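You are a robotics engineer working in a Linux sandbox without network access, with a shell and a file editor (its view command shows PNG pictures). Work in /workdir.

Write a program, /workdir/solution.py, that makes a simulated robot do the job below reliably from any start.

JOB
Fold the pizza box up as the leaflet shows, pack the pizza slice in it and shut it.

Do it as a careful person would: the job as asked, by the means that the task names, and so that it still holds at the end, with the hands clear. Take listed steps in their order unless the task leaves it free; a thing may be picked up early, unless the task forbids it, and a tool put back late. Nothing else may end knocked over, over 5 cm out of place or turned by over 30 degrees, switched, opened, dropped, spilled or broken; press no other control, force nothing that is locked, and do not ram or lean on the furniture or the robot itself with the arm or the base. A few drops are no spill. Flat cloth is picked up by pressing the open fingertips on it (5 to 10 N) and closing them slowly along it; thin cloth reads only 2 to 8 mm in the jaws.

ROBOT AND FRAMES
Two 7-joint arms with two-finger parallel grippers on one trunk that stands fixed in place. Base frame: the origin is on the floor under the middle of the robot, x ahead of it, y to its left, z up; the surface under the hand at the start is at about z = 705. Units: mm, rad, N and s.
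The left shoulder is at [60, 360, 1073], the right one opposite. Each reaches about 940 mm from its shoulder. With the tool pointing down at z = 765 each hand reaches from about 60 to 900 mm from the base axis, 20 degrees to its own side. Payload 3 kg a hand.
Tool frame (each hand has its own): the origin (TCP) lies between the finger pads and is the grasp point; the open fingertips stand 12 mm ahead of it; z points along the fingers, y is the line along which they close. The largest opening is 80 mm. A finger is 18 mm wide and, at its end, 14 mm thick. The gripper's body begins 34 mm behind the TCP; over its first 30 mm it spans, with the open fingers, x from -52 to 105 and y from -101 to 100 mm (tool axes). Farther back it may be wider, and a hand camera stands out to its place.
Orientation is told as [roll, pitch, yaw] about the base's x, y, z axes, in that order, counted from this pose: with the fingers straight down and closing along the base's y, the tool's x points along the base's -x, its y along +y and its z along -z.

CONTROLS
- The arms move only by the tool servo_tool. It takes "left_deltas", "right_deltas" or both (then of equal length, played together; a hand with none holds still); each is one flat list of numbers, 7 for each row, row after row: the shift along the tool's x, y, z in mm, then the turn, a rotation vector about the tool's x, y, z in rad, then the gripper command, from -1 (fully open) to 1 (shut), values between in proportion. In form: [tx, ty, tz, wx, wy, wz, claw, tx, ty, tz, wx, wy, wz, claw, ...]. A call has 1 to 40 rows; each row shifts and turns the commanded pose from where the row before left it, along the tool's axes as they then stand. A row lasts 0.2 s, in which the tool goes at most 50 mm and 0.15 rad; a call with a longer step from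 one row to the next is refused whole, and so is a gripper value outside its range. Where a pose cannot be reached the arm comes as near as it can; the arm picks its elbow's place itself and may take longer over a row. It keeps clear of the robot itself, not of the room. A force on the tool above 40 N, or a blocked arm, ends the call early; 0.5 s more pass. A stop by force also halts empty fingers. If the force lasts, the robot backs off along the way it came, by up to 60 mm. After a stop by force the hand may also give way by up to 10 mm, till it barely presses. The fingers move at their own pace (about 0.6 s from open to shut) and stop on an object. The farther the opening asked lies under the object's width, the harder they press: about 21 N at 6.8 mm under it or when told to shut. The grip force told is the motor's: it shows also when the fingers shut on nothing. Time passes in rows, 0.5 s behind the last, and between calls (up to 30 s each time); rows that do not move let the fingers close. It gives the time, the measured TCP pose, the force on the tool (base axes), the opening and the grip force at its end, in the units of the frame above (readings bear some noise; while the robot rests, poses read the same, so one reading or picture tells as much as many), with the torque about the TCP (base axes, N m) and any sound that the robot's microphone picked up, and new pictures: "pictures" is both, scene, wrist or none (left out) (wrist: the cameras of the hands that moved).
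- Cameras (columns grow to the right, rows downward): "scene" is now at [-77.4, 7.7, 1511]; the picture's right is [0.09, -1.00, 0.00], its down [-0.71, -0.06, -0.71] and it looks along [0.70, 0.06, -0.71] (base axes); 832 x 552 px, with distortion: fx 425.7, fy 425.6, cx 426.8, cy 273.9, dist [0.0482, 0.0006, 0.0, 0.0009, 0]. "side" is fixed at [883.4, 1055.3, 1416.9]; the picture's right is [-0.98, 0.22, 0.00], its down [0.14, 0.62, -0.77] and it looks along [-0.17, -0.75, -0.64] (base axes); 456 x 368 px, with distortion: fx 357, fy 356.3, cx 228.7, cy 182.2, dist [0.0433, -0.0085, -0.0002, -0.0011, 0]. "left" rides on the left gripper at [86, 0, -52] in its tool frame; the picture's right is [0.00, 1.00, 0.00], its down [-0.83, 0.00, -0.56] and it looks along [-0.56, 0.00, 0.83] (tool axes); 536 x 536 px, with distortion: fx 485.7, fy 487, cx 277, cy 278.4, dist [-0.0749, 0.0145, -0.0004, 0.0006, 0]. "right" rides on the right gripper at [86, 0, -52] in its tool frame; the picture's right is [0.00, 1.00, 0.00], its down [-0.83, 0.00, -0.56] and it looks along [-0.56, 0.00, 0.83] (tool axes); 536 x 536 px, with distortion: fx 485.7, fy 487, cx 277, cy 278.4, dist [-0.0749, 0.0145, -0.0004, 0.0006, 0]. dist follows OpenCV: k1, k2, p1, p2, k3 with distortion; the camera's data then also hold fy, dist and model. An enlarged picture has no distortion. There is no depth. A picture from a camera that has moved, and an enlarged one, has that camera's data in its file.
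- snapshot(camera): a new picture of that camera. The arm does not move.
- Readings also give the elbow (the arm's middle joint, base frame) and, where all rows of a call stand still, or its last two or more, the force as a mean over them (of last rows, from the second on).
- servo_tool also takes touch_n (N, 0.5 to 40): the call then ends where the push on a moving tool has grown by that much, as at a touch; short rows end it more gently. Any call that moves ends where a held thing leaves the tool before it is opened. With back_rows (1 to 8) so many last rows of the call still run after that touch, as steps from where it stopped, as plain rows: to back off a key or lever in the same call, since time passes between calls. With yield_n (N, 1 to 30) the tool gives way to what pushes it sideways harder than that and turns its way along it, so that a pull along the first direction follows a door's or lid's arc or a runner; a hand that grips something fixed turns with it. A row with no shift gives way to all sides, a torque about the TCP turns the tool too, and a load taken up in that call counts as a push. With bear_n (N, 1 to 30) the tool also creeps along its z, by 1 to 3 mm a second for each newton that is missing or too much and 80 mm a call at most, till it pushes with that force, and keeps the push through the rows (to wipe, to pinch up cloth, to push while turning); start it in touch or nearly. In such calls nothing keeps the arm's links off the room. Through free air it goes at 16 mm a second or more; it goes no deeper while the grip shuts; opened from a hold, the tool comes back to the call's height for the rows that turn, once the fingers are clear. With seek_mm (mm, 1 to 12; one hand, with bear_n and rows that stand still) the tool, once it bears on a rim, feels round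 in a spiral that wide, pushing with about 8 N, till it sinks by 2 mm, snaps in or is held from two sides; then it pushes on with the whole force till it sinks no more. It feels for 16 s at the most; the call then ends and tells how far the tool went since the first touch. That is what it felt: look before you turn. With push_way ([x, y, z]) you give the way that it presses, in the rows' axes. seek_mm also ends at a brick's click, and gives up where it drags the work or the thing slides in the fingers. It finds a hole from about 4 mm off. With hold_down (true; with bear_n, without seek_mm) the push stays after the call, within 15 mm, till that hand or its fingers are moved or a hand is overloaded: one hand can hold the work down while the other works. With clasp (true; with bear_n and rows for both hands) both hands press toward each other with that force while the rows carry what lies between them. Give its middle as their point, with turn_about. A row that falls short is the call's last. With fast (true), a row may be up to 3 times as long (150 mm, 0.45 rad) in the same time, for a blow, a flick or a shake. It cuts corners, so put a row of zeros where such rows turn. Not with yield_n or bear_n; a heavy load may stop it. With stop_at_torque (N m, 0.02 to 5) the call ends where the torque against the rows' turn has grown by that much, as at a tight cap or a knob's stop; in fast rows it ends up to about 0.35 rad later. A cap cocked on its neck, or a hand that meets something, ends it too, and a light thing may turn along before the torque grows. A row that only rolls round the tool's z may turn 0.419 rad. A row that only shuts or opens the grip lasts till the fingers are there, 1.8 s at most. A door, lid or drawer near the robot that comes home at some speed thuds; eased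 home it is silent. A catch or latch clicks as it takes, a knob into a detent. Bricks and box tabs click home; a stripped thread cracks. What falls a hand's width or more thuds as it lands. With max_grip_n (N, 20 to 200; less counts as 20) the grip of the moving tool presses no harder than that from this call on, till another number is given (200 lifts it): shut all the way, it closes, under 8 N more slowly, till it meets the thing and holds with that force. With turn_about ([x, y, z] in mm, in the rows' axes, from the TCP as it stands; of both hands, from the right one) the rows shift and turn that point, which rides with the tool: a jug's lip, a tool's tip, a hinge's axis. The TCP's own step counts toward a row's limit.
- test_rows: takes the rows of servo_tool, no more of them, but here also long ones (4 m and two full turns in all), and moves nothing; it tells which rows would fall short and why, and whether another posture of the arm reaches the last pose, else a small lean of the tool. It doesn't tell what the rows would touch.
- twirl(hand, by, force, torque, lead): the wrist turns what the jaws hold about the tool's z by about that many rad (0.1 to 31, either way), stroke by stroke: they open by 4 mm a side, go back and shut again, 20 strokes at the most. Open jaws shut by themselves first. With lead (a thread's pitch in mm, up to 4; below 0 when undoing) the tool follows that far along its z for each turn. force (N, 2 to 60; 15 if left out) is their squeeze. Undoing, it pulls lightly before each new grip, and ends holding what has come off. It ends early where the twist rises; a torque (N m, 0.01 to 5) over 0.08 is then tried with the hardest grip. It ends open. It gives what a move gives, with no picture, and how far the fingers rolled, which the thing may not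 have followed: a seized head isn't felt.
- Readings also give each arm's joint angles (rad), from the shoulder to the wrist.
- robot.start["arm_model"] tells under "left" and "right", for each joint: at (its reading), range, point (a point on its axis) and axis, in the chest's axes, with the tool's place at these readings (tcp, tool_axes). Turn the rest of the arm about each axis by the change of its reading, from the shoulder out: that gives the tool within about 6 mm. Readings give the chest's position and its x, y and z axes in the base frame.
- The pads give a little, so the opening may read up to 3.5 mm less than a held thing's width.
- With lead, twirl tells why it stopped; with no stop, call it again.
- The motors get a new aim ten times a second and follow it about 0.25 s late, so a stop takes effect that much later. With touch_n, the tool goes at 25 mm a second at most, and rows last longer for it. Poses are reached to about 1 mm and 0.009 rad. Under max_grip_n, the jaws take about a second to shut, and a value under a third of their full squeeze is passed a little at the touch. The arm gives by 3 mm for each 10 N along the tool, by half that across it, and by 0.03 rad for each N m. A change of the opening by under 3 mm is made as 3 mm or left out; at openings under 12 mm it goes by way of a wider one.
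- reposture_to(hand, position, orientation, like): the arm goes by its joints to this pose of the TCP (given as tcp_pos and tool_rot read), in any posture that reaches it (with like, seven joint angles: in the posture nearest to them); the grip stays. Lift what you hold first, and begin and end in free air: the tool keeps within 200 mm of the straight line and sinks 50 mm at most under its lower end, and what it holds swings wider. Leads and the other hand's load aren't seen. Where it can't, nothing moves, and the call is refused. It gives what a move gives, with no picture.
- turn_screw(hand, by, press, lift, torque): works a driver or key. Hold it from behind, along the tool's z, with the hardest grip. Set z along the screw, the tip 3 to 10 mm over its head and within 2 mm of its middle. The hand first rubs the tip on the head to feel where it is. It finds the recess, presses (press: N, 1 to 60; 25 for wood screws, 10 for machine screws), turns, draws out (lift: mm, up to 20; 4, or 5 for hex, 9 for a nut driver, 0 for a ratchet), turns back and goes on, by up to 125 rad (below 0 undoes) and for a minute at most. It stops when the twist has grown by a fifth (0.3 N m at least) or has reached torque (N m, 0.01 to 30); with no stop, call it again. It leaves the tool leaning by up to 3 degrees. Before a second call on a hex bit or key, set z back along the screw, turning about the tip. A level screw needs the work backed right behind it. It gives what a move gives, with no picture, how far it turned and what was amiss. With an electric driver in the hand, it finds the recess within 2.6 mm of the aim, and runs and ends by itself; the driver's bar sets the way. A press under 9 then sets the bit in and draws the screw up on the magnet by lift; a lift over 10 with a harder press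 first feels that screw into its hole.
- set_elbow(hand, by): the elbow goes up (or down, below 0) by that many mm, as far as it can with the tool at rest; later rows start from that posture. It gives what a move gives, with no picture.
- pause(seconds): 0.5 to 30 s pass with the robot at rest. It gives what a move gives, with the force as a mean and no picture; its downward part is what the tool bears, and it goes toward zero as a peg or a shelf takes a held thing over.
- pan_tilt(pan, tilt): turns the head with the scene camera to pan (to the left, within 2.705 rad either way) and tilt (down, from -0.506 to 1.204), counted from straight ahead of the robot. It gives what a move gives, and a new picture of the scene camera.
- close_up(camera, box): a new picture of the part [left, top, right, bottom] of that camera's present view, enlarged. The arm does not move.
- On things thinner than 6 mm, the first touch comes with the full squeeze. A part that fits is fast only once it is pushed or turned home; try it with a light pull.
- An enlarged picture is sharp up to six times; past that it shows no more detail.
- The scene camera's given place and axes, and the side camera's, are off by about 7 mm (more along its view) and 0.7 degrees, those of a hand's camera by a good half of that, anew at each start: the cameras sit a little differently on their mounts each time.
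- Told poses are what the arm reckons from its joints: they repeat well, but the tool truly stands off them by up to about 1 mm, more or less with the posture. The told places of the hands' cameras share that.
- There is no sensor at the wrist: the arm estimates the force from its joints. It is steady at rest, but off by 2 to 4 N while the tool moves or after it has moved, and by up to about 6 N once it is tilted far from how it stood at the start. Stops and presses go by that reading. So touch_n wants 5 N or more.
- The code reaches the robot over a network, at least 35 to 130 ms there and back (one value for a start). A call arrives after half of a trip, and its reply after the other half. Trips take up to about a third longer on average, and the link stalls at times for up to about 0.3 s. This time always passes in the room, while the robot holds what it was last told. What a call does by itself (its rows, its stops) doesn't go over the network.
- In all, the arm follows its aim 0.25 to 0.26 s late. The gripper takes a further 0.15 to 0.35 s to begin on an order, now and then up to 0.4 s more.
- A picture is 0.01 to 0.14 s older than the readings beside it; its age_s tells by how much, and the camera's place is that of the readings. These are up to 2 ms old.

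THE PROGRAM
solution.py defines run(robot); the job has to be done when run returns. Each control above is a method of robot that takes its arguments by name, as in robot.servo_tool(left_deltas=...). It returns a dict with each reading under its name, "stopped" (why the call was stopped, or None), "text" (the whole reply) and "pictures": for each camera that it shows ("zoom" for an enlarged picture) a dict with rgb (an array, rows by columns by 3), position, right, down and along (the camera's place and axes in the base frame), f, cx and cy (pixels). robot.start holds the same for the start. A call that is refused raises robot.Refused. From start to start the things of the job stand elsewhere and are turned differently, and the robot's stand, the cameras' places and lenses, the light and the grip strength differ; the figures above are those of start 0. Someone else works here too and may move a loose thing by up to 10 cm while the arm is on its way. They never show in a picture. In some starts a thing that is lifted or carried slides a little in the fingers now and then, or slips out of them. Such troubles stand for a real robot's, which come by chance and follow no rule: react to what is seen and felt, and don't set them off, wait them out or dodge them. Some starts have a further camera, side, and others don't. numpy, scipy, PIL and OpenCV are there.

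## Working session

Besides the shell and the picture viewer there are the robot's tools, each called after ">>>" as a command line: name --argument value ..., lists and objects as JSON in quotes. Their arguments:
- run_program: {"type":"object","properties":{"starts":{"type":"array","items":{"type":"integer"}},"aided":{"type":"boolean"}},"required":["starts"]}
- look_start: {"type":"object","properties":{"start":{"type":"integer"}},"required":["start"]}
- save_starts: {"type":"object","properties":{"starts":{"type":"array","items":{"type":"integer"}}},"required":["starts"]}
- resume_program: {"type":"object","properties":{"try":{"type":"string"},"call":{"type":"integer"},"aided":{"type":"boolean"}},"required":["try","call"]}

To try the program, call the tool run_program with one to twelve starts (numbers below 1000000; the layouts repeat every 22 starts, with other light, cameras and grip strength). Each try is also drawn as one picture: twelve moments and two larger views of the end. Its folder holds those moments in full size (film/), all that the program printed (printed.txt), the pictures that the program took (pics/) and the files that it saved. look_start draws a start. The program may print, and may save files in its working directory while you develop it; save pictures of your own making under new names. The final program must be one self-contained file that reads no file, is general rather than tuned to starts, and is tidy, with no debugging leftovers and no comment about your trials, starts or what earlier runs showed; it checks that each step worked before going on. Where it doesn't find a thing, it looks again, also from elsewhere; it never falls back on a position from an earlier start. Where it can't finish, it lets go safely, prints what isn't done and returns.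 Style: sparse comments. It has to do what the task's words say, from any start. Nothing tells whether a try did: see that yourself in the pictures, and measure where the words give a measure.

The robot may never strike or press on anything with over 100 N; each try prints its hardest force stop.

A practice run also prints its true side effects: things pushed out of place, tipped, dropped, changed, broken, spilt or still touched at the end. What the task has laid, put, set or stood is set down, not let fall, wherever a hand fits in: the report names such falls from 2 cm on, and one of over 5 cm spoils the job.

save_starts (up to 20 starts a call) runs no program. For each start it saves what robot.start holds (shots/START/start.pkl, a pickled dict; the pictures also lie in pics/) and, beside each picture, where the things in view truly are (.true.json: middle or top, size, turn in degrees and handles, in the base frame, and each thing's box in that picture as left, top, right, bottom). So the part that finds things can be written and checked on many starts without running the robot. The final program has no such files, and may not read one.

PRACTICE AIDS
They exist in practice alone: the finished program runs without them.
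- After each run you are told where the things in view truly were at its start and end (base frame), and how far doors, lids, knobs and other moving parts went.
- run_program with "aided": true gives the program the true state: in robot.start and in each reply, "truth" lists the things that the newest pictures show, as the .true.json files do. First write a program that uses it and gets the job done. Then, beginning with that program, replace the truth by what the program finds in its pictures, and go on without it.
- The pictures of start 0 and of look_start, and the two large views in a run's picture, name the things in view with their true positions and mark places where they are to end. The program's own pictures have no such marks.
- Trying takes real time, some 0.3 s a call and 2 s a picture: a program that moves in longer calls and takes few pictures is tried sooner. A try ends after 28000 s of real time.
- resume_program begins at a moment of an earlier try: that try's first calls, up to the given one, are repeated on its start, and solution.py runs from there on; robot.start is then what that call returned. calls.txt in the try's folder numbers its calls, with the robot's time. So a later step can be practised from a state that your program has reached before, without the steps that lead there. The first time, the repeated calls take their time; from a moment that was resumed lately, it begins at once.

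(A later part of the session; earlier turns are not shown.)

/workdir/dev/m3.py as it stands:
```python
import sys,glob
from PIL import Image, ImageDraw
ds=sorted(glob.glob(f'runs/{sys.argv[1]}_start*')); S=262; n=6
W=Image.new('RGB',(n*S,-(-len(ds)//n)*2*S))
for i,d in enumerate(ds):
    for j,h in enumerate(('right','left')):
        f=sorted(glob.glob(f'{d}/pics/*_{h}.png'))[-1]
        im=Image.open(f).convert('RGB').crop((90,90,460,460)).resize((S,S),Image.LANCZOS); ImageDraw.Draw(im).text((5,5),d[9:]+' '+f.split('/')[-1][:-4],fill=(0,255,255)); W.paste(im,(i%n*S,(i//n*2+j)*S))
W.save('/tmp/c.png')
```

```bash
cd /workdir; python3 dev/m3.py 090; for d in runs/090_start*; do echo $d: $(cat $d/printed.txt | tr '\n' '|' | cut -c1-300); done; echo; for d in runs/089_start* runs/090_start*; do echo $d $(wc -l < $d/calls.txt) $(grep -ciE 'thud|crack|held thing|fell|drop' $d/calls.txt); done; head -5 runs/090_start268/calls.txt | cut -c1-300; ls runs/090_start268; cmp solution.py solution_089.py && echo same
```

```text
runs/090_start268: The box is folded, packed and shut.|
runs/090_start269: The box is folded, packed and shut.|
runs/090_start270: The box is folded, packed and shut.|
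runs/090_start271: The box is folded, packed and shut.|
runs/090_start272: The box is folded, packed and shut.|
runs/090_start273: The box is folded, packed and shut.|
runs/090_start274: The box is folded, packed and shut.|
runs/090_start275: The box is folded, packed and shut.|
runs/090_start276: The box is folded, packed and shut.|
runs/090_start277: The box is folded, packed and shut.|
runs/090_start278: The box is folded, packed and shut.|
runs/090_start279: The box is folded, packed and shut.|

runs/089_start256 376 0
runs/089_start257 410 0
runs/089_start258 367 0
runs/089_start259 364 0
runs/089_start260 381 0
runs/089_start261 414 0
runs/089_start262 395 0
runs/089_start263 369 0
runs/089_start264 378 0
runs/089_start265 380 0
runs/089_start266 388 0
runs/089_start267 392 0
runs/090_start268 418 0
runs/090_start269 370 0
runs/090_start270 379 0
runs/090_start271 418 0
runs/090_start272 387 0
runs/090_start273 383 0
runs/090_start274 378 0
runs/090_start275 414 0
runs/090_start276 395 0
runs/090_start277 375 0
runs/090_start278 376 0
runs/090_start279 375 0
1 0.1 s snapshot
2 4.8 s servo_tool
3 4.9 s snapshot
4 9.0 s servo_tool
5 10.6 s reposture_to
calls.txt
film
film.png
pics
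printed.txt
solution.py
same
```

View /tmp/c.png

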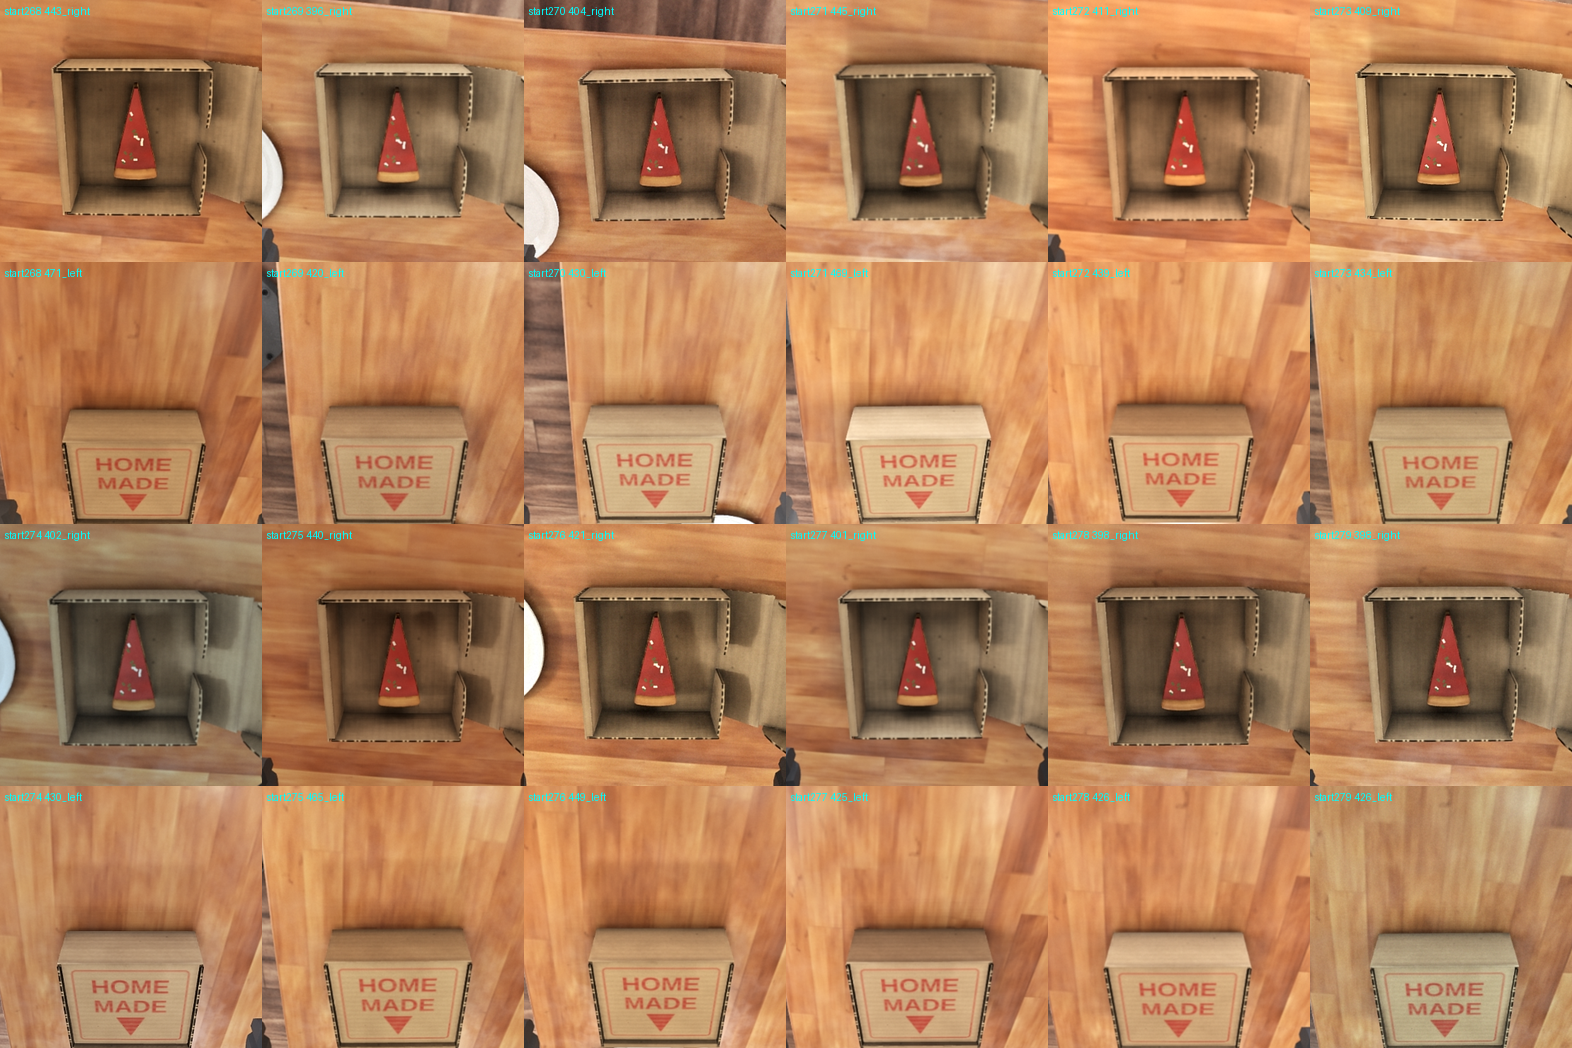

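View /workdir/runs/090_start279/film.png

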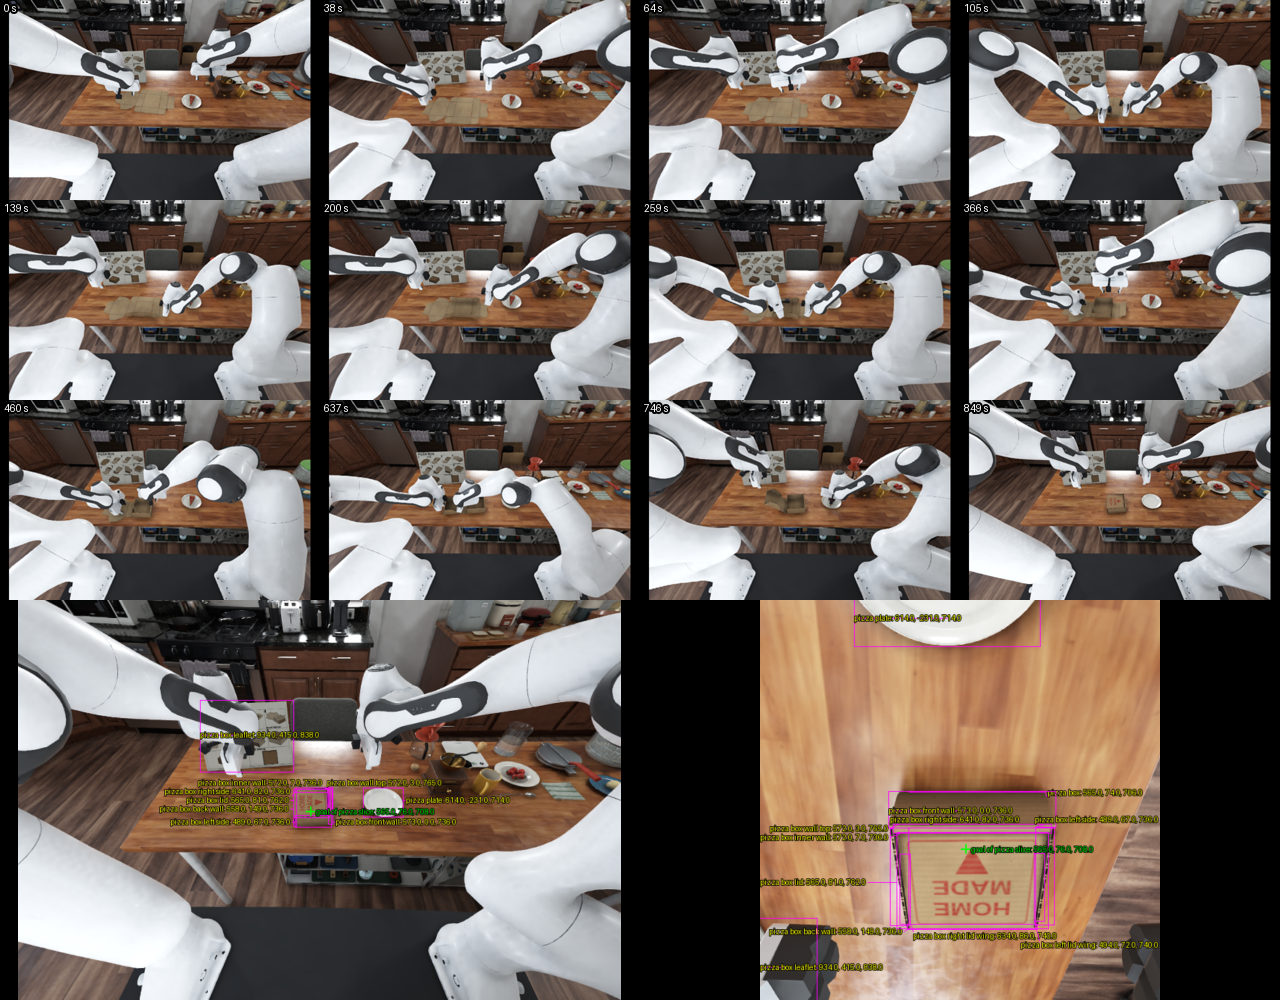

